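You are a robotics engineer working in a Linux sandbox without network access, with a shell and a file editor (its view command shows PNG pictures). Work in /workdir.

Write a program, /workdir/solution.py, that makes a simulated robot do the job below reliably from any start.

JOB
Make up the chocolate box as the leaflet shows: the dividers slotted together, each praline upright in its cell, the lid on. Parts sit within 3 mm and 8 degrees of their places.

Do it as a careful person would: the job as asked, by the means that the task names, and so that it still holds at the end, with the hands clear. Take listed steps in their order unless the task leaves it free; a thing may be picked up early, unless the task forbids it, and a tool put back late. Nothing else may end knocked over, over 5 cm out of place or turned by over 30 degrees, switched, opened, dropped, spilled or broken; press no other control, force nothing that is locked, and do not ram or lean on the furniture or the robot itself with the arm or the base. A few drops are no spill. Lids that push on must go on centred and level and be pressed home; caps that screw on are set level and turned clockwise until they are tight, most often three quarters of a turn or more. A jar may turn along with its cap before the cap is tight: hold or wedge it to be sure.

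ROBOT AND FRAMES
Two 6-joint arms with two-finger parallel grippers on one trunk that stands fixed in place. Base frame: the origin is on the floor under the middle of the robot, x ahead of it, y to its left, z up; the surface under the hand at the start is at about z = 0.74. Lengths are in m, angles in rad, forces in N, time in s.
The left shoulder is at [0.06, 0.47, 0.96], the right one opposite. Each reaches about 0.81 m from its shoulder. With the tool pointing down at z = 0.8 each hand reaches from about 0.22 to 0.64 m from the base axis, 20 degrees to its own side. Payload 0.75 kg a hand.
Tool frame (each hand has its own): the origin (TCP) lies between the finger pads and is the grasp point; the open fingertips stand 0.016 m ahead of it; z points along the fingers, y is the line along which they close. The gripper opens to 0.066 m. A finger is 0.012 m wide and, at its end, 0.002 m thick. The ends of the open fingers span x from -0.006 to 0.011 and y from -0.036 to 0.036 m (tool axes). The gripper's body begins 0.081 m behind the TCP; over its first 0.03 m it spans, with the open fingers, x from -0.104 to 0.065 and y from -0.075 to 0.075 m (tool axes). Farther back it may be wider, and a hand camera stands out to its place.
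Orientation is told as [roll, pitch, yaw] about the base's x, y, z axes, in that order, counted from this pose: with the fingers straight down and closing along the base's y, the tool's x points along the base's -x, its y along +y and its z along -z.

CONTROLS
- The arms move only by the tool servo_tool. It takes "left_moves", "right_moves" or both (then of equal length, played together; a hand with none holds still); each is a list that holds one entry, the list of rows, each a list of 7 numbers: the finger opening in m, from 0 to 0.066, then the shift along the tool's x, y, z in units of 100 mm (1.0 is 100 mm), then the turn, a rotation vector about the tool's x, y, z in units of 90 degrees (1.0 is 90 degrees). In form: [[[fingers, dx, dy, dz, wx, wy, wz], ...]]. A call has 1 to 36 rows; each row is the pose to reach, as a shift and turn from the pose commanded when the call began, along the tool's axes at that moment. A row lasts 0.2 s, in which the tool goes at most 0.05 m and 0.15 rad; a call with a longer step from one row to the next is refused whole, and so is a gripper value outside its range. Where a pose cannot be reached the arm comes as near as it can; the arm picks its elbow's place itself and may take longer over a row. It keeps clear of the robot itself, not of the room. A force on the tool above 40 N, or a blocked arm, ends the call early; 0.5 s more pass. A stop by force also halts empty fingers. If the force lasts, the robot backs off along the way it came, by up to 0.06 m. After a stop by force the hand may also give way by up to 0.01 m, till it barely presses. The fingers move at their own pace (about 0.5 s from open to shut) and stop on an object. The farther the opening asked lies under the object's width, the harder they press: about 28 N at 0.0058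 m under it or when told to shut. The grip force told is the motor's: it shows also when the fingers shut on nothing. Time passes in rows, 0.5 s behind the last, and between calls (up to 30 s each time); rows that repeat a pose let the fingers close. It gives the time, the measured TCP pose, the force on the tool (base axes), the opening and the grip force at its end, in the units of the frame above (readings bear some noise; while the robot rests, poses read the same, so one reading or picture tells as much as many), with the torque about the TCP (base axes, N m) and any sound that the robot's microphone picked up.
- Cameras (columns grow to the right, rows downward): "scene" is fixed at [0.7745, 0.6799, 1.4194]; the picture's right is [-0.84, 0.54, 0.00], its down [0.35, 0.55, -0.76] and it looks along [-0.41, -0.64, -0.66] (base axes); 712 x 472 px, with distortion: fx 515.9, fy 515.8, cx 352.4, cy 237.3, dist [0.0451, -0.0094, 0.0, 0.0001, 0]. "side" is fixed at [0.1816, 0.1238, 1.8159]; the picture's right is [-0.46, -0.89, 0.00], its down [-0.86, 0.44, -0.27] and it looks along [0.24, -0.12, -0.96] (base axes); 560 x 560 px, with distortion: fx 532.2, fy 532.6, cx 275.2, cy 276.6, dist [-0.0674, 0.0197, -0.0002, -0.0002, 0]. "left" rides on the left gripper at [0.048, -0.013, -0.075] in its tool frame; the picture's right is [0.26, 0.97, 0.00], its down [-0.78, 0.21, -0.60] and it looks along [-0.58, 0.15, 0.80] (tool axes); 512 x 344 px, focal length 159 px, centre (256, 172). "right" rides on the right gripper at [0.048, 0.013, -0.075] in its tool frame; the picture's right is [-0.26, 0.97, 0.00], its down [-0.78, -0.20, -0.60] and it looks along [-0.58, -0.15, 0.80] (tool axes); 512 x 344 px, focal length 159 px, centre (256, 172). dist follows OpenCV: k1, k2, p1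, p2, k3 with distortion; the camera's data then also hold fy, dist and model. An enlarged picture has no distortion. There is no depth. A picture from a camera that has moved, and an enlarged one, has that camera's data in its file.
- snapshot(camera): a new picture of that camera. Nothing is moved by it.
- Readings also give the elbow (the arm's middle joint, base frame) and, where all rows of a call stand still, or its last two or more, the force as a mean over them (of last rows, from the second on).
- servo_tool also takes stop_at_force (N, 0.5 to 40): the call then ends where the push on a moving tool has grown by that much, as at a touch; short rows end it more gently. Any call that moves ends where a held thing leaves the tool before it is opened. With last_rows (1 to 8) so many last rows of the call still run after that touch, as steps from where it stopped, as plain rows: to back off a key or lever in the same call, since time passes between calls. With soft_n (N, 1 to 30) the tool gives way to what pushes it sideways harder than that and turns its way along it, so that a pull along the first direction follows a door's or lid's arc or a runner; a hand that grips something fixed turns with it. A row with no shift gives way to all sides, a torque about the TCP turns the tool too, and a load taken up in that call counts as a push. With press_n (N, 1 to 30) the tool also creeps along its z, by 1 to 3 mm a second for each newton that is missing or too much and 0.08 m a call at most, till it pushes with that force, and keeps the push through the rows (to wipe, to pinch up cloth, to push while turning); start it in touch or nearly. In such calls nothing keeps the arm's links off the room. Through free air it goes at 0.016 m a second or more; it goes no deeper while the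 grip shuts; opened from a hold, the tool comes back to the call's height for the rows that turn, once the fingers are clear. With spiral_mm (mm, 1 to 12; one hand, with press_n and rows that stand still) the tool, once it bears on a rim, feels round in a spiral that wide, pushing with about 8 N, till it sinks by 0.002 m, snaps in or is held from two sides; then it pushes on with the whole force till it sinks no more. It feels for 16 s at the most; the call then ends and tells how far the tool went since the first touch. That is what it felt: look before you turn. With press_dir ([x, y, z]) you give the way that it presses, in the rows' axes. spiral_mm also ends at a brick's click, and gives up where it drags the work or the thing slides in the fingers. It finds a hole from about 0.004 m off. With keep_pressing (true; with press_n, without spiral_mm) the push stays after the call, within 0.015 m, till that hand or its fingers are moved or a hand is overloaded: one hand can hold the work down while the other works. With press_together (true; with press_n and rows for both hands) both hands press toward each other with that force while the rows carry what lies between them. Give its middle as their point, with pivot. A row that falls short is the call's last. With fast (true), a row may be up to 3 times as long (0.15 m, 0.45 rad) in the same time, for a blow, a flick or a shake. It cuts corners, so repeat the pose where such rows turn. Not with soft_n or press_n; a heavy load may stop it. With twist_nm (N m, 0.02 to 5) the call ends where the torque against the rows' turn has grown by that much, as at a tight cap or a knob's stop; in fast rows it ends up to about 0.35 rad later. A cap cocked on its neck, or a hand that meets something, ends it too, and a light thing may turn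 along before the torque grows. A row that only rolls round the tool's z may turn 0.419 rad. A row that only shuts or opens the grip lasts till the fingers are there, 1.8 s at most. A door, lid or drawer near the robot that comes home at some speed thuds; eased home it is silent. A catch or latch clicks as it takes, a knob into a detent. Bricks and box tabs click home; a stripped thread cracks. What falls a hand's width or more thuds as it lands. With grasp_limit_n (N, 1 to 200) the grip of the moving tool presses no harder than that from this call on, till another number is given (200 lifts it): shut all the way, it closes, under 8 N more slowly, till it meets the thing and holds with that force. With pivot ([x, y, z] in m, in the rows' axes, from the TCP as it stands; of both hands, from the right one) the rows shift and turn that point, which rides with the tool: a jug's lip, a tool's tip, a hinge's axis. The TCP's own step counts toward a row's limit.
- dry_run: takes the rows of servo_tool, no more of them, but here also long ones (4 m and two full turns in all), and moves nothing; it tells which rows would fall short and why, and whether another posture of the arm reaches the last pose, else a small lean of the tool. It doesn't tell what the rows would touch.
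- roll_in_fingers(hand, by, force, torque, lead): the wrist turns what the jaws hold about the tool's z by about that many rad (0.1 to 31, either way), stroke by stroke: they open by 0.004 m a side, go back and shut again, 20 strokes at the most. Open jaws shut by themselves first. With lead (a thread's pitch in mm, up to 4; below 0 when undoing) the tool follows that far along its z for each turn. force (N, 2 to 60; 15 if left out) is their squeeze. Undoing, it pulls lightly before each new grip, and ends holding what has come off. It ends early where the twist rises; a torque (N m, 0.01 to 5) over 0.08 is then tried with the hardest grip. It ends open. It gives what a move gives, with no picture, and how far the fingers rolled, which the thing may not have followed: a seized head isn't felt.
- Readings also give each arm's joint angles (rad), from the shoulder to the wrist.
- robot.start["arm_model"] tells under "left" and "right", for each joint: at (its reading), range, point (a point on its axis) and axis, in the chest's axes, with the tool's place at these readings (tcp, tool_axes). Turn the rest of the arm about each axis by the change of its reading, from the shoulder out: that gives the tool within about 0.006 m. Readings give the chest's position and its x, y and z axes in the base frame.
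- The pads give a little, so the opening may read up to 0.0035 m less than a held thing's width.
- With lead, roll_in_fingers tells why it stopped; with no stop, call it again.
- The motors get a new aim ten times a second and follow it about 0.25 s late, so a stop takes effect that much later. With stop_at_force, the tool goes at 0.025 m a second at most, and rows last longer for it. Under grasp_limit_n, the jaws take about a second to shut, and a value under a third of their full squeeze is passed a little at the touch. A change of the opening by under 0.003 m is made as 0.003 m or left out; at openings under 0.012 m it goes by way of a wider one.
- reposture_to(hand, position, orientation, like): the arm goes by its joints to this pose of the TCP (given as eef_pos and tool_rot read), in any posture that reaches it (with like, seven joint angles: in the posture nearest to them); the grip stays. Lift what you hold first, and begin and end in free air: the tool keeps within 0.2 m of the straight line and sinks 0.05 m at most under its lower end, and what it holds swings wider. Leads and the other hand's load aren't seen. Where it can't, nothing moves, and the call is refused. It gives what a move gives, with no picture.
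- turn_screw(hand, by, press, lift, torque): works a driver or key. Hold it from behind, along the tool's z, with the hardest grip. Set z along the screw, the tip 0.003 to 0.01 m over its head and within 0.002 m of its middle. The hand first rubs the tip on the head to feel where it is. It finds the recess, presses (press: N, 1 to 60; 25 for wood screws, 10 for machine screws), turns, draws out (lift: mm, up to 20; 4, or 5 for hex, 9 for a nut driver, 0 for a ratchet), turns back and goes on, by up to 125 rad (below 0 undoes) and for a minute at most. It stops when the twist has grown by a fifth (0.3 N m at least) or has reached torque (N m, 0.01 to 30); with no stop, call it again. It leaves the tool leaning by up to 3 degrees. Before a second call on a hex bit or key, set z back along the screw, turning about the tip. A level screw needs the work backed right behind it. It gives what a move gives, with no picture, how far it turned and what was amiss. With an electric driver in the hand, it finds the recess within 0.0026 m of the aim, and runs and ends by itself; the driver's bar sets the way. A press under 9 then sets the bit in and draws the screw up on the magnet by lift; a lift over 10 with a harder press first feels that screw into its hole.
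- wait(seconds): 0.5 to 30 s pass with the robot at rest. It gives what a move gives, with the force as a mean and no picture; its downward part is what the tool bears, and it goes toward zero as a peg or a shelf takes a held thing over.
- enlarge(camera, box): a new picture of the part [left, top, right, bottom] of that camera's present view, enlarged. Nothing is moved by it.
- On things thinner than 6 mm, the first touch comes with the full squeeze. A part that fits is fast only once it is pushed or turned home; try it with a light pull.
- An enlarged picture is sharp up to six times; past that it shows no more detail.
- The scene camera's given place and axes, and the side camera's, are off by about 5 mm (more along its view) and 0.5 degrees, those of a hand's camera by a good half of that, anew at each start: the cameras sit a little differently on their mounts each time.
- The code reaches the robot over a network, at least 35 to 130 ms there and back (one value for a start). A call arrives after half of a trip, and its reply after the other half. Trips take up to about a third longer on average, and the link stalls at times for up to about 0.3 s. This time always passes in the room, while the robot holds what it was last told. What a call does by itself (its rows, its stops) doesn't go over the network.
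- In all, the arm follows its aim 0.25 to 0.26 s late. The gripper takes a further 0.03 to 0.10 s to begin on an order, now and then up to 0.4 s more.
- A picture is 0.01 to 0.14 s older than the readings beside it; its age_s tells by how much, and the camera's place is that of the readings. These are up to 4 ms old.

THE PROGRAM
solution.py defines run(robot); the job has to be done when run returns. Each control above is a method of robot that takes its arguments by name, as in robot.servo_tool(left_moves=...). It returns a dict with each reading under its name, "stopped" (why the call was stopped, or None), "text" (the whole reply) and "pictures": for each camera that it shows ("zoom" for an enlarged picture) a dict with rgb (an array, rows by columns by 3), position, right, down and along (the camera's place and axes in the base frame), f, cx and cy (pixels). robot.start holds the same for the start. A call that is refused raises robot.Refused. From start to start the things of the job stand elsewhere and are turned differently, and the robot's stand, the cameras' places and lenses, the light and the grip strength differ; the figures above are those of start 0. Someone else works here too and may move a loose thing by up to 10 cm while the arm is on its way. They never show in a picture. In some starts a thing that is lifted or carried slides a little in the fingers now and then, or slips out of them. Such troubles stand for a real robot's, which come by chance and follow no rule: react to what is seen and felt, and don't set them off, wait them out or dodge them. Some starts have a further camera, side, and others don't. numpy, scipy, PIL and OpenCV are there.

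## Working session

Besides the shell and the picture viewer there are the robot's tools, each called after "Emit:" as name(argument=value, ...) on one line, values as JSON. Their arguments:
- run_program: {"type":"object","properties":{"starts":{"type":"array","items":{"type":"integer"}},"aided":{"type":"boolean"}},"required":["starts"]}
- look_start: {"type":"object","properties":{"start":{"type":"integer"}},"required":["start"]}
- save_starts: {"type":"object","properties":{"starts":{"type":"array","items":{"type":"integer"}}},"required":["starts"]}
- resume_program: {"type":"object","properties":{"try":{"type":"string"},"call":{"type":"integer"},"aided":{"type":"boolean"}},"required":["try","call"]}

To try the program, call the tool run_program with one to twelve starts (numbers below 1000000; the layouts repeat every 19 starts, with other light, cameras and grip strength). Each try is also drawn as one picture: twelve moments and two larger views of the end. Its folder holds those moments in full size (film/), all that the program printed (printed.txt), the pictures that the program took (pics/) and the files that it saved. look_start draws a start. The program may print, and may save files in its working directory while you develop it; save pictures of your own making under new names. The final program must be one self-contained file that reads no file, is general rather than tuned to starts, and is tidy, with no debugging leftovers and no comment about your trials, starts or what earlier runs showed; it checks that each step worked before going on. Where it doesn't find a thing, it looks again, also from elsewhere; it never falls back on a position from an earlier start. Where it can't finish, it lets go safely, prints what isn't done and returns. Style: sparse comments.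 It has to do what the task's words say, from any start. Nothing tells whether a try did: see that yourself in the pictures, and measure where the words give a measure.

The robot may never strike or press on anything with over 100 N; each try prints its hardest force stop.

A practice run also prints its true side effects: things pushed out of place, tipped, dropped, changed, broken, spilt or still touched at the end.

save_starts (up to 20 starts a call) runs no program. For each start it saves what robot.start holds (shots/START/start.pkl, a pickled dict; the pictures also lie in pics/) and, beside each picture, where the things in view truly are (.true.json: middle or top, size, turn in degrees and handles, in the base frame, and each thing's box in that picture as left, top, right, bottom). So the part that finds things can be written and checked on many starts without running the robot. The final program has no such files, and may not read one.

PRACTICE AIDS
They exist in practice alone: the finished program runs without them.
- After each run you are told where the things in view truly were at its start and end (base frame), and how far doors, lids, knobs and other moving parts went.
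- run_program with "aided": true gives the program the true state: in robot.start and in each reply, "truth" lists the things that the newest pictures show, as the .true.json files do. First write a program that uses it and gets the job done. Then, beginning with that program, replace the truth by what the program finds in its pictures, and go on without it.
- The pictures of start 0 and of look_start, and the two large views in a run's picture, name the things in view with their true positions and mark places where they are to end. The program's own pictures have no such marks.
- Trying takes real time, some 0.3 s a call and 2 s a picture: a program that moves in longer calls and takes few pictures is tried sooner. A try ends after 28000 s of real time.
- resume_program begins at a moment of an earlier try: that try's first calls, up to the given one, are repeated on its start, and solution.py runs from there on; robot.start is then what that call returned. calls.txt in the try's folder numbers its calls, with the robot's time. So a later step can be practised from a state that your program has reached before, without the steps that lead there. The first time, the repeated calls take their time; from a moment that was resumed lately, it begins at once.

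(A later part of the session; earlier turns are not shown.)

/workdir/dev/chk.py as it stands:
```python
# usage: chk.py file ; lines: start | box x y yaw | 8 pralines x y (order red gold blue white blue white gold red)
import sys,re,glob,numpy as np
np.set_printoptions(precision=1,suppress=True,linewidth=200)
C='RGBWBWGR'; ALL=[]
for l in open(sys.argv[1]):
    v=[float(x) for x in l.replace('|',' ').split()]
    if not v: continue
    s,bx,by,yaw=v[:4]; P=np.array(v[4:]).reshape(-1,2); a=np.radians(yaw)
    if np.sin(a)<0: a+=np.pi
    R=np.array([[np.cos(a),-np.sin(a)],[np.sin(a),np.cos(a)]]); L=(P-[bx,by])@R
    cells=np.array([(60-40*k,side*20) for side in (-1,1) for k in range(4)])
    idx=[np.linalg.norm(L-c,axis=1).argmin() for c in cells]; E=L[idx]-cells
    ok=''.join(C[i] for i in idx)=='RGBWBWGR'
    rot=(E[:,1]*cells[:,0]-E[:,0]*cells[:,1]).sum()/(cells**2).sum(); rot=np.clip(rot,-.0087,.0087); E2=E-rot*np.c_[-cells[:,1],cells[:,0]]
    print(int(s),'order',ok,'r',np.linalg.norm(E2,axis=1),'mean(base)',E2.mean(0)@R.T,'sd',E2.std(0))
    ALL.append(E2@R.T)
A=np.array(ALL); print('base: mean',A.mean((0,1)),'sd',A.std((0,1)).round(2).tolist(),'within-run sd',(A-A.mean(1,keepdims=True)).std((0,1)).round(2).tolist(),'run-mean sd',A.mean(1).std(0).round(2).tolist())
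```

Emit:
run_program(starts=[123,124,125,126,127,128,129,130,131,132,133,134])

```text
start 123: the program ran to its end; ended at 724 s after 608 calls; force stops 0; side effects: none; picture: runs/035_start123/film.png
truly, at the start (base frame, m): chocolate box middle [0.505, 0.096, 0.755], turned 133.0 degrees; long divider middle [0.573, 0.339, 0.756], turned -91.0 degrees; short divider middle [0.504, 0.42, 0.756], turned -91.0 degrees; short divider middle [0.502, 0.301, 0.756], turned -91.0 degrees; short divider middle [0.437, 0.292, 0.756], turned -91.0 degrees; red praline middle [0.464, -0.34, 0.756], turned 32.0 degrees; gold praline middle [0.513, -0.177, 0.756], turned -78.0 degrees; blue praline middle [0.577, -0.276, 0.757], turned -1.0 degrees; white praline middle [0.381, -0.178, 0.756], turned 135.0 degrees; blue praline middle [0.415, -0.28, 0.757], turned -95.0 degrees; white praline middle [0.293, -0.08, 0.756], turned -100.0 degrees; gold praline middle [0.48, -0.126, 0.756], turned 30.0 degrees; red praline middle [0.517, -0.251, 0.756], turned 105.0 degrees; chocolate box lid middle [0.338, 0.328, 0.765], turned -91.0 degrees; chocolate box parts board middle [0.439, -0.205, 0.743], turned -88.0 degrees; chocolate box parts board middle [0.458, 0.361, 0.746], turned -91.0 degrees
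truly, at the end (base frame, m): chocolate box middle [0.316, 0.021, 0.755], turned 91.0 degrees; long divider middle [0.316, 0.02, 0.753], turned -90.0 degrees; short divider middle [0.317, 0.021, 0.753], turned -180.0 degrees; short divider middle [0.316, 0.061, 0.753], turned -179.0 degrees; short divider middle [0.317, -0.02, 0.753], turned 179.0 degrees; red praline middle [0.336, 0.081, 0.753], turned 77.0 degrees; gold praline middle [0.335, 0.041, 0.753], turned -61.0 degrees; blue praline middle [0.296, 0.08, 0.754], turned 91.0 degrees; white praline middle [0.337, -0.039, 0.753], turned 136.0 degrees; blue praline middle [0.337, 0.001, 0.754], turned -85.0 degrees; white praline middle [0.296, 0.04, 0.753], turned -41.0 degrees; gold praline middle [0.296, 0.001, 0.753], turned 31.0 degrees; red praline middle [0.296, -0.04, 0.753], turned 120.0 degrees; chocolate box lid middle [0.316, 0.021, 0.776], turned -89.0 degrees; chocolate box parts board middle [0.453, 0.361, 0.746], turned -91.0 degrees; chocolate box parts board middle [0.439, -0.205, 0.743], turned -88.0 degrees
The chocolate box is made up.

start 124: the program ran to its end; ended at 941 s after 754 calls; force stops 0; side effects: none; picture: runs/035_start124/film.png
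truly, at the start (base frame, m): chocolate box middle [0.496, 0.033, 0.755], turned 158.0 degrees; long divider middle [0.563, 0.32, 0.756], turned -90.0 degrees; short divider middle [0.493, 0.4, 0.756], turned -90.0 degrees; short divider middle [0.493, 0.28, 0.756], turned -90.0 degrees; short divider middle [0.428, 0.27, 0.756], turned -90.0 degrees; red praline middle [0.357, -0.128, 0.756], turned -83.0 degrees; gold praline middle [0.494, -0.342, 0.756], turned 117.0 degrees; blue praline middle [0.259, -0.131, 0.75], turned 100.0 degrees; white praline middle [0.294, -0.336, 0.756], turned 144.0 degrees; blue praline middle [0.454, -0.073, 0.75], turned 12.0 degrees; white praline middle [0.441, -0.372, 0.756], turned 130.0 degrees; gold praline middle [0.407, -0.294, 0.756], turned 79.0 degrees; red praline middle [0.574, -0.185, 0.756], turned -117.0 degrees; chocolate box lid middle [0.359, 0.414, 0.765], turned 73.0 degrees; chocolate box parts board middle [0.439, -0.243, 0.743], turned -89.0 degrees; chocolate box parts board middle [0.448, 0.34, 0.746], turned -90.0 degrees
truly, at the end (base frame, m): chocolate box middle [0.317, 0.028, 0.755], turned 90.0 degrees; long divider middle [0.317, 0.028, 0.753], turned -90.0 degrees; short divider middle [0.317, 0.028, 0.753], turned 180.0 degrees; short divider middle [0.317, 0.068, 0.753], turned 180.0 degrees; short divider middle [0.317, -0.012, 0.753], turned -180.0 degrees; red praline middle [0.336, 0.088, 0.753], turned -69.0 degrees; gold praline middle [0.297, 0.009, 0.753], turned 148.0 degrees; blue praline middle [0.297, 0.089, 0.754], turned -151.0 degrees; white praline middle [0.336, -0.033, 0.753], turned 158.0 degrees; blue praline middle [0.336, 0.007, 0.754], turned -47.0 degrees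; white praline middle [0.298, 0.05, 0.753], turned 143.0 degrees; gold praline middle [0.337, 0.049, 0.753], turned 93.0 degrees; red praline middle [0.296, -0.032, 0.753], turned -101.0 degrees; chocolate box lid middle [0.317, 0.029, 0.776], turned -90.0 degrees; chocolate box parts board middle [0.446, 0.34, 0.746], turned -90.0 degrees; chocolate box parts board middle [0.439, -0.243, 0.743], turned -89.0 degrees
The chocolate box is made up.

start 125: the program ran to its end; ended at 702 s after 561 calls; force stops 0; side effects: none; picture: runs/035_start125/film.png
truly, at the start (base frame, m): chocolate box middle [0.428, 0.139, 0.755], turned -126.0 degrees; long divider middle [0.517, 0.431, 0.756], turned -79.0 degrees; short divider middle [0.433, 0.496, 0.756], turned -79.0 degrees; short divider middle [0.455, 0.378, 0.756], turned -79.0 degrees; short divider middle [0.393, 0.356, 0.756], turned -79.0 degrees; red praline middle [0.558, 0.011, 0.754], turned -88.0 degrees; gold praline middle [0.312, -0.265, 0.756], turned -143.0 degrees; blue praline middle [0.399, -0.248, 0.757], turned 4.0 degrees; white praline middle [0.31, -0.035, 0.756], turned 141.0 degrees; blue praline middle [0.363, -0.205, 0.757], turned -176.0 degrees; white praline middle [0.473, -0.224, 0.756], turned -6.0 degrees; gold praline middle [0.472, -0.013, 0.756], turned 63.0 degrees; red praline middle [0.274, -0.144, 0.756], turned 13.0 degrees; chocolate box lid middle [0.303, 0.51, 0.765], turned 91.0 degrees; chocolate box parts board middle [0.407, -0.141, 0.743], turned -88.0 degrees; chocolate box parts board middle [0.4, 0.429, 0.746], turned -79.0 degrees
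truly, at the end (base frame, m): chocolate box middle [0.311, 0.088, 0.755], turned 148.0 degrees; long divider middle [0.311, 0.088, 0.753], turned -32.0 degrees; short divider middle [0.345, 0.067, 0.754], turned 59.0 degrees; short divider middle [0.311, 0.088, 0.753], turned 58.0 degrees; short divider middle [0.277, 0.109, 0.753], turned 58.0 degrees; red praline middle [0.584, 0.1, 0.75], turned -145.0 degrees; gold praline middle [0.305, 0.117, 0.753], turned -128.0 degrees; blue praline middle [0.251, 0.102, 0.754], turned 77.0 degrees; white praline middle [0.284, 0.082, 0.753], turned 165.0 degrees; blue praline middle [0.339, 0.095, 0.754], turned -164.0 degrees; white praline middle [0.373, 0.073, 0.753], turned 7.0 degrees; gold praline middle [0.318, 0.061, 0.753], turned 76.0 degrees; red praline middle [0.27, 0.136, 0.753], turned 13.0 degrees; chocolate box lid middle [0.304, 0.509, 0.765], turned 91.0 degrees; chocolate box parts board middle [0.402, 0.429, 0.746], turned -79.0 degrees; chocolate box parts board middle [0.407, -0.141, 0.743], turned -88.0 degrees
Stopped: a praline is out of reach. Not done: the pralines, checking the filling, the lid.

start 126: the program ran to its end; ended at 830 s after 662 calls; force stops 0; side effects: none; picture: runs/035_start126/film.png
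truly, at the start (base frame, m): chocolate box middle [0.456, 0.142, 0.755], turned 141.0 degrees; long divider middle [0.567, 0.371, 0.756], turned -90.0 degrees; short divider middle [0.497, 0.452, 0.756], turned -90.0 degrees; short divider middle [0.497, 0.332, 0.756], turned -90.0 degrees; short divider middle [0.431, 0.322, 0.756], turned -90.0 degrees; red praline middle [0.39, -0.164, 0.756], turned 112.0 degrees; gold praline middle [0.607, -0.147, 0.752], turned 84.0 degrees; blue praline middle [0.508, -0.042, 0.757], turned 135.0 degrees; white praline middle [0.409, -0.325, 0.752], turned -66.0 degrees; blue praline middle [0.394, -0.087, 0.757], turned -176.0 degrees; white praline middle [0.548, -0.233, 0.756], turned 88.0 degrees; gold praline middle [0.481, -0.282, 0.756], turned 4.0 degrees; red praline middle [0.531, -0.087, 0.756], turned 53.0 degrees; chocolate box lid middle [0.354, 0.393, 0.765], turned -90.0 degrees; chocolate box parts board middle [0.436, -0.155, 0.743], turned -92.0 degrees; chocolate box parts board middle [0.452, 0.392, 0.746], turned -90.0 degrees
truly, at the end (base frame, m): chocolate box middle [0.362, 0.069, 0.755], turned 151.0 degrees; long divider middle [0.362, 0.069, 0.753], turned -29.0 degrees; short divider middle [0.361, 0.069, 0.753], turned 60.0 degrees; short divider middle [0.327, 0.089, 0.754], turned 61.0 degrees; short divider middle [0.397, 0.05, 0.754], turned 62.0 degrees; red praline middle [0.32, 0.115, 0.753], turned 143.0 degrees; gold praline middle [0.369, 0.041, 0.753], turned -119.0 degrees; blue praline middle [0.3, 0.082, 0.754], turned -179.0 degrees; white praline middle [0.335, 0.063, 0.753], turned 77.0 degrees; blue praline middle [0.389, 0.078, 0.754], turned -160.0 degrees; white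 praline middle [0.424, 0.057, 0.753], turned 104.0 degrees; gold praline middle [0.354, 0.096, 0.753], turned 38.0 degrees; red praline middle [0.405, 0.023, 0.753], turned 34.0 degrees; chocolate box lid middle [0.361, 0.069, 0.776], turned -29.0 degrees; chocolate box parts board middle [0.452, 0.392, 0.746], turned -90.0 degrees; chocolate box parts board middle [0.436, -0.155, 0.743], turned -92.0 degrees
The chocolate box is made up.

start 127: the program ran to its end; ended at 854 s after 704 calls; force stops 0; side effects: none; picture: runs/035_start127/film.png
truly, at the start (base frame, m): chocolate box middle [0.482, 0.147, 0.755], turned 25.0 degrees; long divider middle [0.575, 0.392, 0.756], turned -90.0 degrees; short divider middle [0.505, 0.472, 0.756], turned -90.0 degrees; short divider middle [0.505, 0.352, 0.756], turned -90.0 degrees; short divider middle [0.439, 0.342, 0.756], turned -90.0 degrees; red praline middle [0.604, -0.107, 0.754], turned -56.0 degrees; gold praline middle [0.555, -0.226, 0.756], turned 55.0 degrees; blue praline middle [0.299, -0.034, 0.757], turned 84.0 degrees; white praline middle [0.443, -0.068, 0.756], turned -75.0 degrees; blue praline middle [0.429, -0.226, 0.757], turned 112.0 degrees; white praline middle [0.506, -0.07, 0.756], turned 106.0 degrees; gold praline middle [0.338, -0.261, 0.756], turned -3.0 degrees; red praline middle [0.453, -0.284, 0.756], turned -46.0 degrees; chocolate box lid middle [0.383, 0.506, 0.765], turned 72.0 degrees; chocolate box parts board middle [0.446, -0.156, 0.743], turned -91.0 degrees; chocolate box parts board middle [0.46, 0.412, 0.746], turned -90.0 degrees
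truly, at the end (base frame, m): chocolate box middle [0.362, 0.064, 0.755], turned -31.0 degrees; long divider middle [0.361, 0.064, 0.753], turned -31.0 degrees; short divider middle [0.361, 0.064, 0.753], turned -121.0 degrees; short divider middle [0.396, 0.043, 0.754], turned 60.0 degrees; short divider middle [0.327, 0.085, 0.753], turned 59.0 degrees; red praline middle [0.403, 0.015, 0.753], turned -46.0 degrees; gold praline middle [0.37, 0.037, 0.753], turned 85.0 degrees; blue praline middle [0.3, 0.077, 0.754], turned 98.0 degrees; white praline middle [0.423, 0.05, 0.753], turned -75.0 degrees; blue praline middle [0.389, 0.071, 0.754], turned 141.0 degrees; white praline middle [0.335, 0.057, 0.753], turned 121.0 degrees; gold praline middle [0.355, 0.092, 0.753], turned 42.0 degrees; red praline middle [0.32, 0.111, 0.753], turned 0.0 degrees; chocolate box lid middle [0.361, 0.064, 0.776], turned -31.0 degrees; chocolate box parts board middle [0.461, 0.412, 0.746], turned -90.0 degrees; chocolate box parts board middle [0.447, -0.156, 0.743], turned -91.0 degrees
The chocolate box is made up.

start 128: the program ran to its end; ended at 834 s after 677 calls; force stops 0; side effects: none; picture: runs/035_start128/film.png
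truly, at the start (base frame, m): chocolate box middle [0.506, 0.0, 0.755], turned 168.0 degrees; long divider middle [0.562, 0.222, 0.756], turned -90.0 degrees; short divider middle [0.491, 0.301, 0.756], turned -90.0 degrees; short divider middle [0.492, 0.181, 0.756], turned -90.0 degrees; short divider middle [0.427, 0.171, 0.756], turned -90.0 degrees; red praline middle [0.3, -0.305, 0.754], turned 68.0 degrees; gold praline middle [0.547, -0.299, 0.756], turned 96.0 degrees; blue praline middle [0.496, -0.467, 0.757], turned -166.0 degrees; white praline middle [0.579, -0.218, 0.756], turned 145.0 degrees; blue praline middle [0.448, -0.289, 0.757], turned -24.0 degrees; white praline middle [0.461, -0.397, 0.756], turned 42.0 degrees; gold praline middle [0.301, -0.25, 0.753], turned -170.0 degrees; red praline middle [0.337, -0.192, 0.756], turned 91.0 degrees; chocolate box lid middle [0.411, 0.367, 0.765], turned 84.0 degrees; chocolate box parts board middle [0.459, -0.332, 0.743], turned -91.0 degrees; chocolate box parts board middle [0.446, 0.241, 0.746], turned -90.0 degrees
truly, at the end (base frame, m): chocolate box middle [0.309, 0.002, 0.755], turned 90.0 degrees; long divider middle [0.308, 0.002, 0.753], turned -91.0 degrees; short divider middle [0.308, -0.038, 0.753], turned 180.0 degrees; short divider middle [0.308, 0.002, 0.753], turned -179.0 degrees; short divider middle [0.309, 0.042, 0.753], turned 180.0 degrees; red praline middle [0.289, -0.059, 0.753], turned 110.0 degrees; gold praline middle [0.329, 0.021, 0.753], turned 125.0 degrees; blue praline middle [0.289, 0.06, 0.754], turned -47.0 degrees; white praline middle [0.289, 0.021, 0.753], turned -111.0 degrees; blue praline middle [0.329, -0.02, 0.754], turned -9.0 degrees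; white praline middle [0.328, -0.059, 0.753], turned 71.0 degrees; gold praline middle [0.289, -0.018, 0.753], turned -133.0 degrees; red praline middle [0.329, 0.061, 0.753], turned 90.0 degrees; chocolate box lid middle [0.309, 0.002, 0.776], turned 90.0 degrees; chocolate box parts board middle [0.459, -0.332, 0.743], turned -91.0 degrees; chocolate box parts board middle [0.443, 0.242, 0.746], turned -90.0 degrees
The chocolate box is made up.

start 129: the program ran to its end; ended at 790 s after 648 calls; force stops 0; side effects: none; picture: runs/035_start129/film.png
truly, at the start (base frame, m): chocolate box middle [0.475, 0.146, 0.755], turned -54.0 degrees; long divider middle [0.563, 0.42, 0.756], turned -90.0 degrees; short divider middle [0.493, 0.5, 0.756], turned -90.0 degrees; short divider middle [0.493, 0.38, 0.756], turned -90.0 degrees; short divider middle [0.428, 0.37, 0.756], turned -90.0 degrees; red praline middle [0.454, -0.141, 0.756], turned -175.0 degrees; gold praline middle [0.516, -0.061, 0.756], turned -81.0 degrees; blue praline middle [0.473, -0.265, 0.757], turned 0.0 degrees; white praline middle [0.429, -0.269, 0.756], turned -166.0 degrees; blue praline middle [0.345, -0.084, 0.757], turned -169.0 degrees; white praline middle [0.567, -0.067, 0.756], turned -76.0 degrees; gold praline middle [0.314, 0.015, 0.752], turned 179.0 degrees; red praline middle [0.411, 0.004, 0.754], turned -44.0 degrees; chocolate box lid middle [0.35, 0.44, 0.765], turned -90.0 degrees; chocolate box parts board middle [0.448, 0.44, 0.746], turned -90.0 degrees; chocolate box parts board middle [0.429, -0.145, 0.743], turned -91.0 degrees
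truly, at the end (base frame, m): chocolate box middle [0.348, 0.089, 0.755], turned -45.0 degrees; long divider middle [0.348, 0.088, 0.753], turned -45.0 degrees; short divider middle [0.32, 0.117, 0.754], turned -135.0 degrees; short divider middle [0.348, 0.088, 0.753], turned 45.0 degrees; short divider middle [0.377, 0.06, 0.754], turned 45.0 degrees; red praline middle [0.32, 0.145, 0.753], turned -146.0 degrees; gold praline middle [0.347, 0.117, 0.753], turned -51.0 degrees; blue praline middle [0.376, 0.089, 0.754], turned 15.0 degrees; white praline middle [0.404, 0.06, 0.753], turned -151.0 degrees; blue praline middle [0.293, 0.118, 0.754], turned -138.0 degrees; white praline middle [0.32, 0.089, 0.753], turned -76.0 degrees; gold praline middle [0.348, 0.061, 0.753], turned 138.0 degrees; red praline middle [0.376, 0.03, 0.753], turned -121.0 degrees; chocolate box lid middle [0.347, 0.089, 0.776], turned -45.0 degrees; chocolate box parts board middle [0.448, 0.44, 0.746], turned -90.0 degrees; chocolate box parts board middle [0.429, -0.145, 0.743], turned -91.0 degrees
The chocolate box is made up.

start 130: the program ran to its end; ended at 710 s after 577 calls; force stops 0; side effects: none; picture: runs/035_start130/film.png
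truly, at the start (base frame, m): chocolate box middle [0.522, 0.086, 0.755], turned 147.0 degrees; long divider middle [0.551, 0.313, 0.756], turned -99.0 degrees; short divider middle [0.494, 0.403, 0.756], turned -99.0 degrees; short divider middle [0.475, 0.285, 0.756], turned -99.0 degrees; short divider middle [0.409, 0.285, 0.756], turned -99.0 degrees; red praline middle [0.496, -0.109, 0.756], turned -31.0 degrees; gold praline middle [0.403, -0.293, 0.756], turned 30.0 degrees; blue praline middle [0.426, -0.34, 0.757], turned -130.0 degrees; white praline middle [0.308, -0.102, 0.756], turned -29.0 degrees; blue praline middle [0.448, -0.207, 0.757], turned 30.0 degrees; white praline middle [0.52, -0.225, 0.756], turned -176.0 degrees; gold praline middle [0.528, -0.271, 0.756], turned 79.0 degrees; red praline middle [0.574, -0.297, 0.756], turned 78.0 degrees; chocolate box lid middle [0.382, 0.475, 0.765], turned -135.0 degrees; chocolate box parts board middle [0.455, -0.225, 0.743], turned -87.0 degrees; chocolate box parts board middle [0.44, 0.351, 0.746], turned -99.0 degrees
truly, at the end (base frame, m): chocolate box middle [0.316, 0.028, 0.755], turned 90.0 degrees; long divider middle [0.316, 0.028, 0.753], turned -91.0 degrees; short divider middle [0.317, 0.028, 0.753], turned -2.0 degrees; short divider middle [0.317, 0.069, 0.753], turned 179.0 degrees; short divider middle [0.316, -0.012, 0.753], turned 180.0 degrees; red praline middle [0.296, -0.033, 0.753], turned -30.0 degrees; gold praline middle [0.337, 0.049, 0.753], turned 38.0 degrees; blue praline middle [0.336, 0.007, 0.754], turned -101.0 degrees; white praline middle [0.336, -0.032, 0.753], turned -44.0 degrees; blue praline middle [0.298, 0.088, 0.754], turned 106.0 degrees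; white praline middle [0.297, 0.049, 0.753], turned -176.0 degrees; gold praline middle [0.298, 0.008, 0.753], turned 93.0 degrees; red praline middle [0.337, 0.088, 0.753], turned 126.0 degrees; chocolate box lid middle [0.316, 0.029, 0.776], turned 90.0 degrees; chocolate box parts board middle [0.441, 0.351, 0.746], turned -99.0 degrees; chocolate box parts board middle [0.455, -0.225, 0.743], turned -87.0 degrees
The chocolate box is made up.

start 131: the program ran to its end; ended at 716 s after 594 calls; force stops 0; side effects: none; picture: runs/035_start131/film.png
truly, at the start (base frame, m): chocolate box middle [0.468, 0.045, 0.755], turned -76.0 degrees; long divider middle [0.515, 0.274, 0.756], turned -90.0 degrees; short divider middle [0.444, 0.354, 0.756], turned -90.0 degrees; short divider middle [0.445, 0.234, 0.756], turned -90.0 degrees; short divider middle [0.381, 0.223, 0.756], turned -90.0 degrees; red praline middle [0.391, -0.405, 0.756], turned -91.0 degrees; gold praline middle [0.355, -0.149, 0.756], turned 134.0 degrees; blue praline middle [0.391, -0.323, 0.757], turned 24.0 degrees; white praline middle [0.269, -0.178, 0.756], turned -49.0 degrees; blue praline middle [0.501, -0.304, 0.757], turned -111.0 degrees; white praline middle [0.466, -0.378, 0.756], turned -84.0 degrees; gold praline middle [0.522, -0.177, 0.756], turned -111.0 degrees; red praline middle [0.454, -0.214, 0.756], turned -31.0 degrees; chocolate box lid middle [0.373, 0.399, 0.765], turned 83.0 degrees; chocolate box parts board middle [0.396, -0.278, 0.743], turned -93.0 degrees; chocolate box leaflet middle [0.713, -0.073, 0.873], turned -93.0 degrees
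truly, at the end (base frame, m): chocolate box middle [0.29, 0.021, 0.755], turned -67.0 degrees; long divider middle [0.289, 0.022, 0.754], turned -67.0 degrees; short divider middle [0.305, -0.015, 0.753], turned 21.0 degrees; short divider middle [0.274, 0.059, 0.753], turned 23.0 degrees; short divider middle [0.289, 0.021, 0.753], turned 22.0 degrees; red praline middle [0.286, 0.084, 0.753], turned -23.0 degrees; gold praline middle [0.301, 0.048, 0.753], turned 156.0 degrees; blue praline middle [0.315, 0.01, 0.754], turned 62.0 degrees; white praline middle [0.331, -0.026, 0.753], turned -41.0 degrees; blue praline middle [0.25, 0.068, 0.754], turned -15.0 degrees; white praline middle [0.265, 0.03, 0.753], turned -33.0 degrees; gold praline middle [0.279, -0.005, 0.753], turned -117.0 degrees; red praline middle [0.295, -0.042, 0.753], turned 6.0 degrees; chocolate box lid middle [0.291, 0.021, 0.776], turned 113.0 degrees; chocolate box parts board middle [0.397, 0.294, 0.746], turned -90.0 degrees; chocolate box parts board middle [0.396, -0.278, 0.743], turned -93.0 degrees
The chocolate box is made up.

start 132: the program ran to its end; ended at 869 s after 669 calls; force stops 0; side effects: none; picture: runs/035_start132/film.png
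truly, at the start (base frame, m): chocolate box middle [0.489, 0.163, 0.755], turned 78.0 degrees; long divider middle [0.556, 0.431, 0.756], turned -89.0 degrees; short divider middle [0.484, 0.509, 0.756], turned -89.0 degrees; short divider middle [0.487, 0.389, 0.756], turned -89.0 degrees; short divider middle [0.422, 0.378, 0.756], turned -89.0 degrees; red praline middle [0.383, -0.045, 0.756], turned 37.0 degrees; gold praline middle [0.434, -0.232, 0.756], turned 74.0 degrees; blue praline middle [0.53, -0.025, 0.757], turned 117.0 degrees; white praline middle [0.469, -0.028, 0.756], turned -58.0 degrees; blue praline middle [0.322, 0.029, 0.75], turned -91.0 degrees; white praline middle [0.333, -0.275, 0.756], turned 135.0 degrees; gold praline middle [0.557, -0.154, 0.756], turned -17.0 degrees; red praline middle [0.443, 0.01, 0.75], turned 117.0 degrees; chocolate box lid middle [0.34, 0.374, 0.765], turned -101.0 degrees; chocolate box parts board middle [0.423, -0.144, 0.743], turned -91.0 degrees; chocolate box parts board middle [0.441, 0.448, 0.746], turned -89.0 degrees
truly, at the end (base frame, m): chocolate box middle [0.363, 0.083, 0.755], turned 148.0 degrees; long divider middle [0.364, 0.083, 0.753], turned -32.0 degrees; short divider middle [0.33, 0.104, 0.753], turned -122.0 degrees; short divider middle [0.364, 0.083, 0.753], turned 58.0 degrees; short divider middle [0.398, 0.062, 0.753], turned 59.0 degrees; red praline middle [0.323, 0.131, 0.753], turned 50.0 degrees; gold praline middle [0.356, 0.111, 0.753], turned 103.0 degrees; blue praline middle [0.39, 0.09, 0.754], turned 132.0 degrees; white praline middle [0.336, 0.077, 0.753], turned -45.0 degrees; blue praline middle [0.302, 0.098, 0.754], turned 60.0 degrees; white praline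 middle [0.426, 0.069, 0.753], turned 164.0 degrees; gold praline middle [0.37, 0.056, 0.753], turned 13.0 degrees; red praline middle [0.404, 0.035, 0.753], turned 42.0 degrees; chocolate box lid middle [0.362, 0.083, 0.776], turned -32.0 degrees; chocolate box parts board middle [0.435, 0.448, 0.746], turned -89.0 degrees; chocolate box parts board middle [0.423, -0.144, 0.743], turned -91.0 degrees
The chocolate box is made up.

start 133: the program ran to its end; ended at 819 s after 631 calls; force stops 0; side effects: none; picture: runs/035_start133/film.png
truly, at the start (base frame, m): chocolate box middle [0.457, 0.015, 0.755], turned -112.0 degrees; long divider middle [0.558, 0.287, 0.756], turned -102.0 degrees; short divider middle [0.507, 0.38, 0.756], turned -102.0 degrees; short divider middle [0.482, 0.263, 0.756], turned -102.0 degrees; short divider middle [0.416, 0.267, 0.756], turned -102.0 degrees; red praline middle [0.374, -0.179, 0.756], turned -118.0 degrees; gold praline middle [0.29, -0.151, 0.753], turned -178.0 degrees; blue praline middle [0.31, -0.217, 0.757], turned -153.0 degrees; white praline middle [0.507, -0.338, 0.756], turned 77.0 degrees; blue praline middle [0.583, -0.221, 0.757], turned -34.0 degrees; white praline middle [0.521, -0.279, 0.756], turned 93.0 degrees; gold praline middle [0.326, -0.328, 0.756], turned 179.0 degrees; red praline middle [0.418, -0.289, 0.756], turned 136.0 degrees; chocolate box lid middle [0.354, 0.351, 0.765], turned -102.0 degrees; chocolate box parts board middle [0.456, -0.265, 0.743], turned -77.0 degrees; chocolate box parts board middle [0.45, 0.331, 0.746], turned -102.0 degrees
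truly, at the end (base frame, m): chocolate box middle [0.307, 0.025, 0.755], turned -91.0 degrees; long divider middle [0.307, 0.025, 0.753], turned -91.0 degrees; short divider middle [0.307, 0.065, 0.753], turned -1.0 degrees; short divider middle [0.307, 0.025, 0.754], turned 178.0 degrees; short divider middle [0.306, -0.015, 0.753], turned 179.0 degrees; red praline middle [0.287, -0.036, 0.753], turned -120.0 degrees; gold praline middle [0.287, 0.004, 0.753], turned 127.0 degrees; blue praline middle [0.326, 0.004, 0.754], turned -154.0 degrees; white praline middle [0.326, -0.035, 0.753], turned 107.0 degrees; blue praline middle [0.288, 0.085, 0.754], turned 40.0 degrees; white praline middle [0.288, 0.046, 0.753], turned 107.0 degrees; gold praline middle [0.327, 0.045, 0.753], turned -168.0 degrees; red praline middle [0.328, 0.085, 0.753], turned 165.0 degrees; chocolate box lid middle [0.306, 0.024, 0.776], turned -91.0 degrees; chocolate box parts board middle [0.443, 0.333, 0.746], turned -103.0 degrees; chocolate box parts board middle [0.456, -0.265, 0.743], turned -77.0 degrees
The chocolate box is made up.

start 134: the program ran to its end; ended at 945 s after 762 calls; force stops 0; side effects: none; picture: runs/035_start134/film.png
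truly, at the start (base frame, m): chocolate box middle [0.522, 0.037, 0.755], turned 97.0 degrees; long divider middle [0.621, 0.271, 0.756], turned -90.0 degrees; short divider middle [0.551, 0.351, 0.756], turned -90.0 degrees; short divider middle [0.551, 0.231, 0.756], turned -90.0 degrees; short divider middle [0.486, 0.221, 0.756], turned -90.0 degrees; red praline middle [0.489, -0.145, 0.75], turned 105.0 degrees; gold praline middle [0.549, -0.206, 0.756], turned -149.0 degrees; blue praline middle [0.435, -0.294, 0.757], turned 80.0 degrees; white praline middle [0.358, -0.25, 0.756], turned 101.0 degrees; blue praline middle [0.5, -0.248, 0.757], turned 15.0 degrees; white praline middle [0.557, -0.425, 0.756], turned 144.0 degrees; gold praline middle [0.415, -0.351, 0.756], turned 154.0 degrees; red praline middle [0.41, -0.233, 0.756], turned 51.0 degrees; chocolate box lid middle [0.424, 0.406, 0.765], turned -96.0 degrees; chocolate box parts board middle [0.507, -0.302, 0.743], turned -89.0 degrees; chocolate box parts board middle [0.506, 0.291, 0.746], turned -90.0 degrees
truly, at the end (base frame, m): chocolate box middle [0.362, 0.042, 0.755], turned 89.0 degrees; long divider middle [0.362, 0.042, 0.753], turned -91.0 degrees; short divider middle [0.362, 0.082, 0.753], turned 179.0 degrees; short divider middle [0.361, 0.042, 0.753], turned 180.0 degrees; short divider middle [0.361, 0.002, 0.753], turned 178.0 degrees; red praline middle [0.341, -0.018, 0.753], turned 106.0 degrees; gold praline middle [0.342, 0.022, 0.753], turned -151.0 degrees; blue praline middle [0.38, 0.021, 0.754], turned 93.0 degrees; white praline middle [0.343, 0.062, 0.753], turned -16.0 degrees; blue praline middle [0.343, 0.103, 0.754], turned 105.0 degrees; white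 praline middle [0.381, -0.017, 0.753], turned -173.0 degrees; gold praline middle [0.382, 0.062, 0.753], turned -165.0 degrees; red praline middle [0.382, 0.102, 0.753], turned 70.0 degrees; chocolate box lid middle [0.362, 0.041, 0.776], turned -91.0 degrees; chocolate box parts board middle [0.507, -0.302, 0.743], turned -89.0 degrees; chocolate box parts board middle [0.504, 0.292, 0.746], turned -90.0 degrees
The chocolate box is made up.
```

```bash
cd /workdir && cat > dev/r035.txt <<'EOF'
123 316 21 91 | 336 81 335 41 296 80 337 -39 337 1 296 40 296 1 296 -40
124 317 28 90 | 336 88 297 9 297 89 336 -33 336 7 298 50 337 49 296 -32
126 362 69 151 | 320 115 369 41 300 82 335 63 389 78 424 57 354 96 405 23
127 362 64 -31 | 403 15 370 37 300 77 423 50 389 71 335 57 355 92 320 111
128 309 2 90 | 289 -59 329 21 289 60 289 21 329 -20 328 -59 289 -18 329 61
129 348 89 -45 | 320 145 347 117 376 89 404 60 293 118 320 89 348 61 376 30
130 316 28 90 | 296 -33 337 49 336 7 336 -32 298 88 297 49 298 8 337 88
131 290 21 -67 | 286 84 301 48 315 10 331 -26 250 68 265 30 279 -5 295 -42
132 363 83 148 | 323 131 356 111 390 90 336 77 302 98 426 69 370 56 404 35
133 307 25 -91 | 287 -36 287 4 326 4 326 -35 288 85 288 46 327 45 328 85
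134 362 42 89 | 341 -18 342 22 380 21 343 62 343 103 381 -17 382 62 382 102
EOF
python3 dev/chk.py dev/r035.txt; grep -c NUDGE runs/035*/log.txt | tr '\n' ' '; grep -n 'examine\|stand_up\|PACK\|take \|STOP\|gripped\|stock\|no view' runs/035_start125/log.txt | cut -c1-200 | tail -32; tail -25 runs/035_start125/log.txt | cut -c1-160
```

```text
123 order True r [0.6 0.8 0.8 0.5 1.  0.8 0.2 1. ] mean(base) [ 0.1 -0.4] sd [0.4 0.5]
124 order True r [1.5 1.2 1.2 1.  1.  2.  0.8 0.5] mean(base) [-0.4  0.4] sd [0.9 0.6]
126 order True r [1.  0.5 1.4 0.1 1.  1.6 1.  1. ] mean(base) [-0.   0.4] sd [0.5 0.9]
127 order True r [1.  0.6 0.4 1.  0.4 0.4 1.1 1.3] mean(base) [-0.1 -0.3] sd [0.3 0.7]
128 order True r [1.  0.9 1.9 1.2 2.1 1.1 0.1 1.1] mean(base) [-0.1 -1.1] sd [0.6 0.3]
129 order True r [0.8 1.3 0.4 0.4 1.3 0.4 0.4 2.2] mean(base) [-0.  -0.4] sd [0.7 0.8]
130 order True r [0.5 1.4 0.8 0.6 1.5 1.2 2.2 1.3] mean(base) [ 0.9 -0. ] sd [0.7 0.6]
131 order True r [0.5 0.9 1.1 0.9 1.6 2.1 0.2 0.5] mean(base) [ 0.3 -0.1] sd [1.  0.6]
132 order True r [0.8 0.6 0.6 1.4 0.9 0.8 0.6 0.5] mean(base) [0.4 0.4] sd [0.5 0.4]
133 order True r [0.4 0.3 1.1 0.4 0.4 1.1 1.2 1.4] mean(base) [ 0.1 -0.3] sd [0.7 0.5]
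134 order True r [0.9 0.4 1.9 1.3 0.8 0.8 0.4 0.3] mean(base) [-0.3  0.1] sd [0.6 0.7]
base: mean [ 0.1 -0.1] sd [0.67, 0.81] within-run sd [0.58, 0.68] run-mean sd [0.33, 0.42]
runs/035_start123/log.txt:0 runs/035_start124/log.txt:0 runs/035_start125/log.txt:0 runs/035_start126/log.txt:0 runs/035_start127/log.txt:0 runs/035_start128/log.txt:0 runs/035_start129/log.txt:0 runs/035_start130/log.txt:0 runs/035_start131/log.txt:0 runs/035_start132/log.txt:0 runs/035_start133/log.txt:0 runs/035_start134/log.txt:1 75:examine [72, 73] [312. -34. 754.] 4 [310.67 -32.38 756.89] 2 0.72 0.72
76:examine [74, 75] [ 474. -222.  754.] 4 [ 473.23 -222.31  756.84] 3 0.78 0.77
77:examine [76, 77] [604.  24. 754.] 4 [606.62  33.44 749.47] 50 -0.02 0.04
78:no view of [ 212. -540.  754.]
79:no view of [638. 424. 754.]
80:examine [79, 80] [604.  18. 754.] 4 [603.01  26.91 754.23] 48 -0.08 0.08
81:examine [81, 82] [318. -54. 754.] 4 [316.53 -39.89 757.77] 18 -0.04 0.06
82:examine [84, 85] [576.  84. 754.] 1 [585.23 102.17 750.85] 3 0.76 0.76
241:PACK 1 [-60.   20.   14.2] 4.4 [array([122.,  25.]), array([120.,  25.])]
242:take 1 139 [-0.22 -0.62  1.16] 3 0.98 0.91
244:  gripped 24.0 [ 2.33  0.   16.46] 5.4
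253:PACK 2 [-20.   20.   14.2] 4.2 [array([91., 20.]), array([105.,  20.])]
254:take 2 144 [-0.69 -0.84  1.76] 2 1.0 0.9
256:  gripped 24.6 [ 1.86  0.   16.66] 5.5
265:PACK 3 [20.  20.  14.2] 3.6 [array([77., 20.]), array([90., 20.])]
266:take 3 149 [-0.24 -0.54  0.87] 2 0.85 0.75
268:  gripped 24.0 [ 2.42  0.   16.22] 5.3
277:PACK 4 [60.  20.  14.2] 4.0 [array([61., 20.]), array([75., 20.])]
278:take 4 154 [-0.82  0.1   1.05] 0 0.27 0.86
280:  gripped 25.0 [ 2.09  0.   17.92] 3.4
289:PACK 3 [-60.  -20.   14.2] 4.3 [array([62., 10.]), array([-225.,   10.])]
290:take 3 159 [-0.64  0.    1.4 ] 2 0.77 0.62
292:  gripped 24.3 [ 2.87  0.   17.03] 5.3
301:PACK 4 [-20.  -20.   14.2] 3.2 [array([92., 10.]), array([120.,  10.])]
302:take 4 164 [-0.62 -0.48  1.94] 3 0.5 0.88
304:  gripped 24.6 [ 2.99  0.   17.58] 4.0
313:PACK 2 [ 20.  -20.   14.2] 3.0 [array([77., 15.]), array([90., 15.])]
314:take 2 169 [-0.74 -0.56  1.81] 1 1.02 0.88
316:  gripped 24.3 [ 1.36 -0.   16.62] 5.3
338:    return self.stand_up(sweet)
340:  File "solution.py", line 1780, in stand_up
341:    return self.stand_up(self.in_the_way(sweet))
  opened 28.2 [-0.16 -0.56 15.08]
  watch 172 <[312.8  91.  740.8] [  0.1   0.3 -31.6]> 0.96 351
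  LANDED 2 173 [-0.06 -0.26 -0.  ] 0.75 63 
Traceback (most recent call last):
  File "solution.py", line 2196, in run
    persist(left_to_do[0][1])
    ~~~~~~~^^^^^^^^^^^^^^^^^^
  File "solution.py", line 2184, in persist
    return step()
  File "solution.py", line 2160, in pralines
    sweets.pack(colour, place)
    ~~~~~~~~~~~^^^^^^^^^^^^^^^
  File "solution.py", line 1855, in pack
    self.fetch(colour, place)
    ~~~~~~~~~~^^^^^^^^^^^^^^^
  File "solution.py", line 1874, in fetch
    return self.stand_up(sweet)
           ~~~~~~~~~~~~~^^^^^^^
  File "solution.py", line 1780, in stand_up
    return self.stand_up(self.in_the_way(sweet))
                         ~~~~~~~~~~~~~~~^^^^^^^
  File "solution.py", line 1788, in in_the_way
    raise Trouble("a praline is out of reach")
<run_path>.Trouble: a praline is out of reach
```

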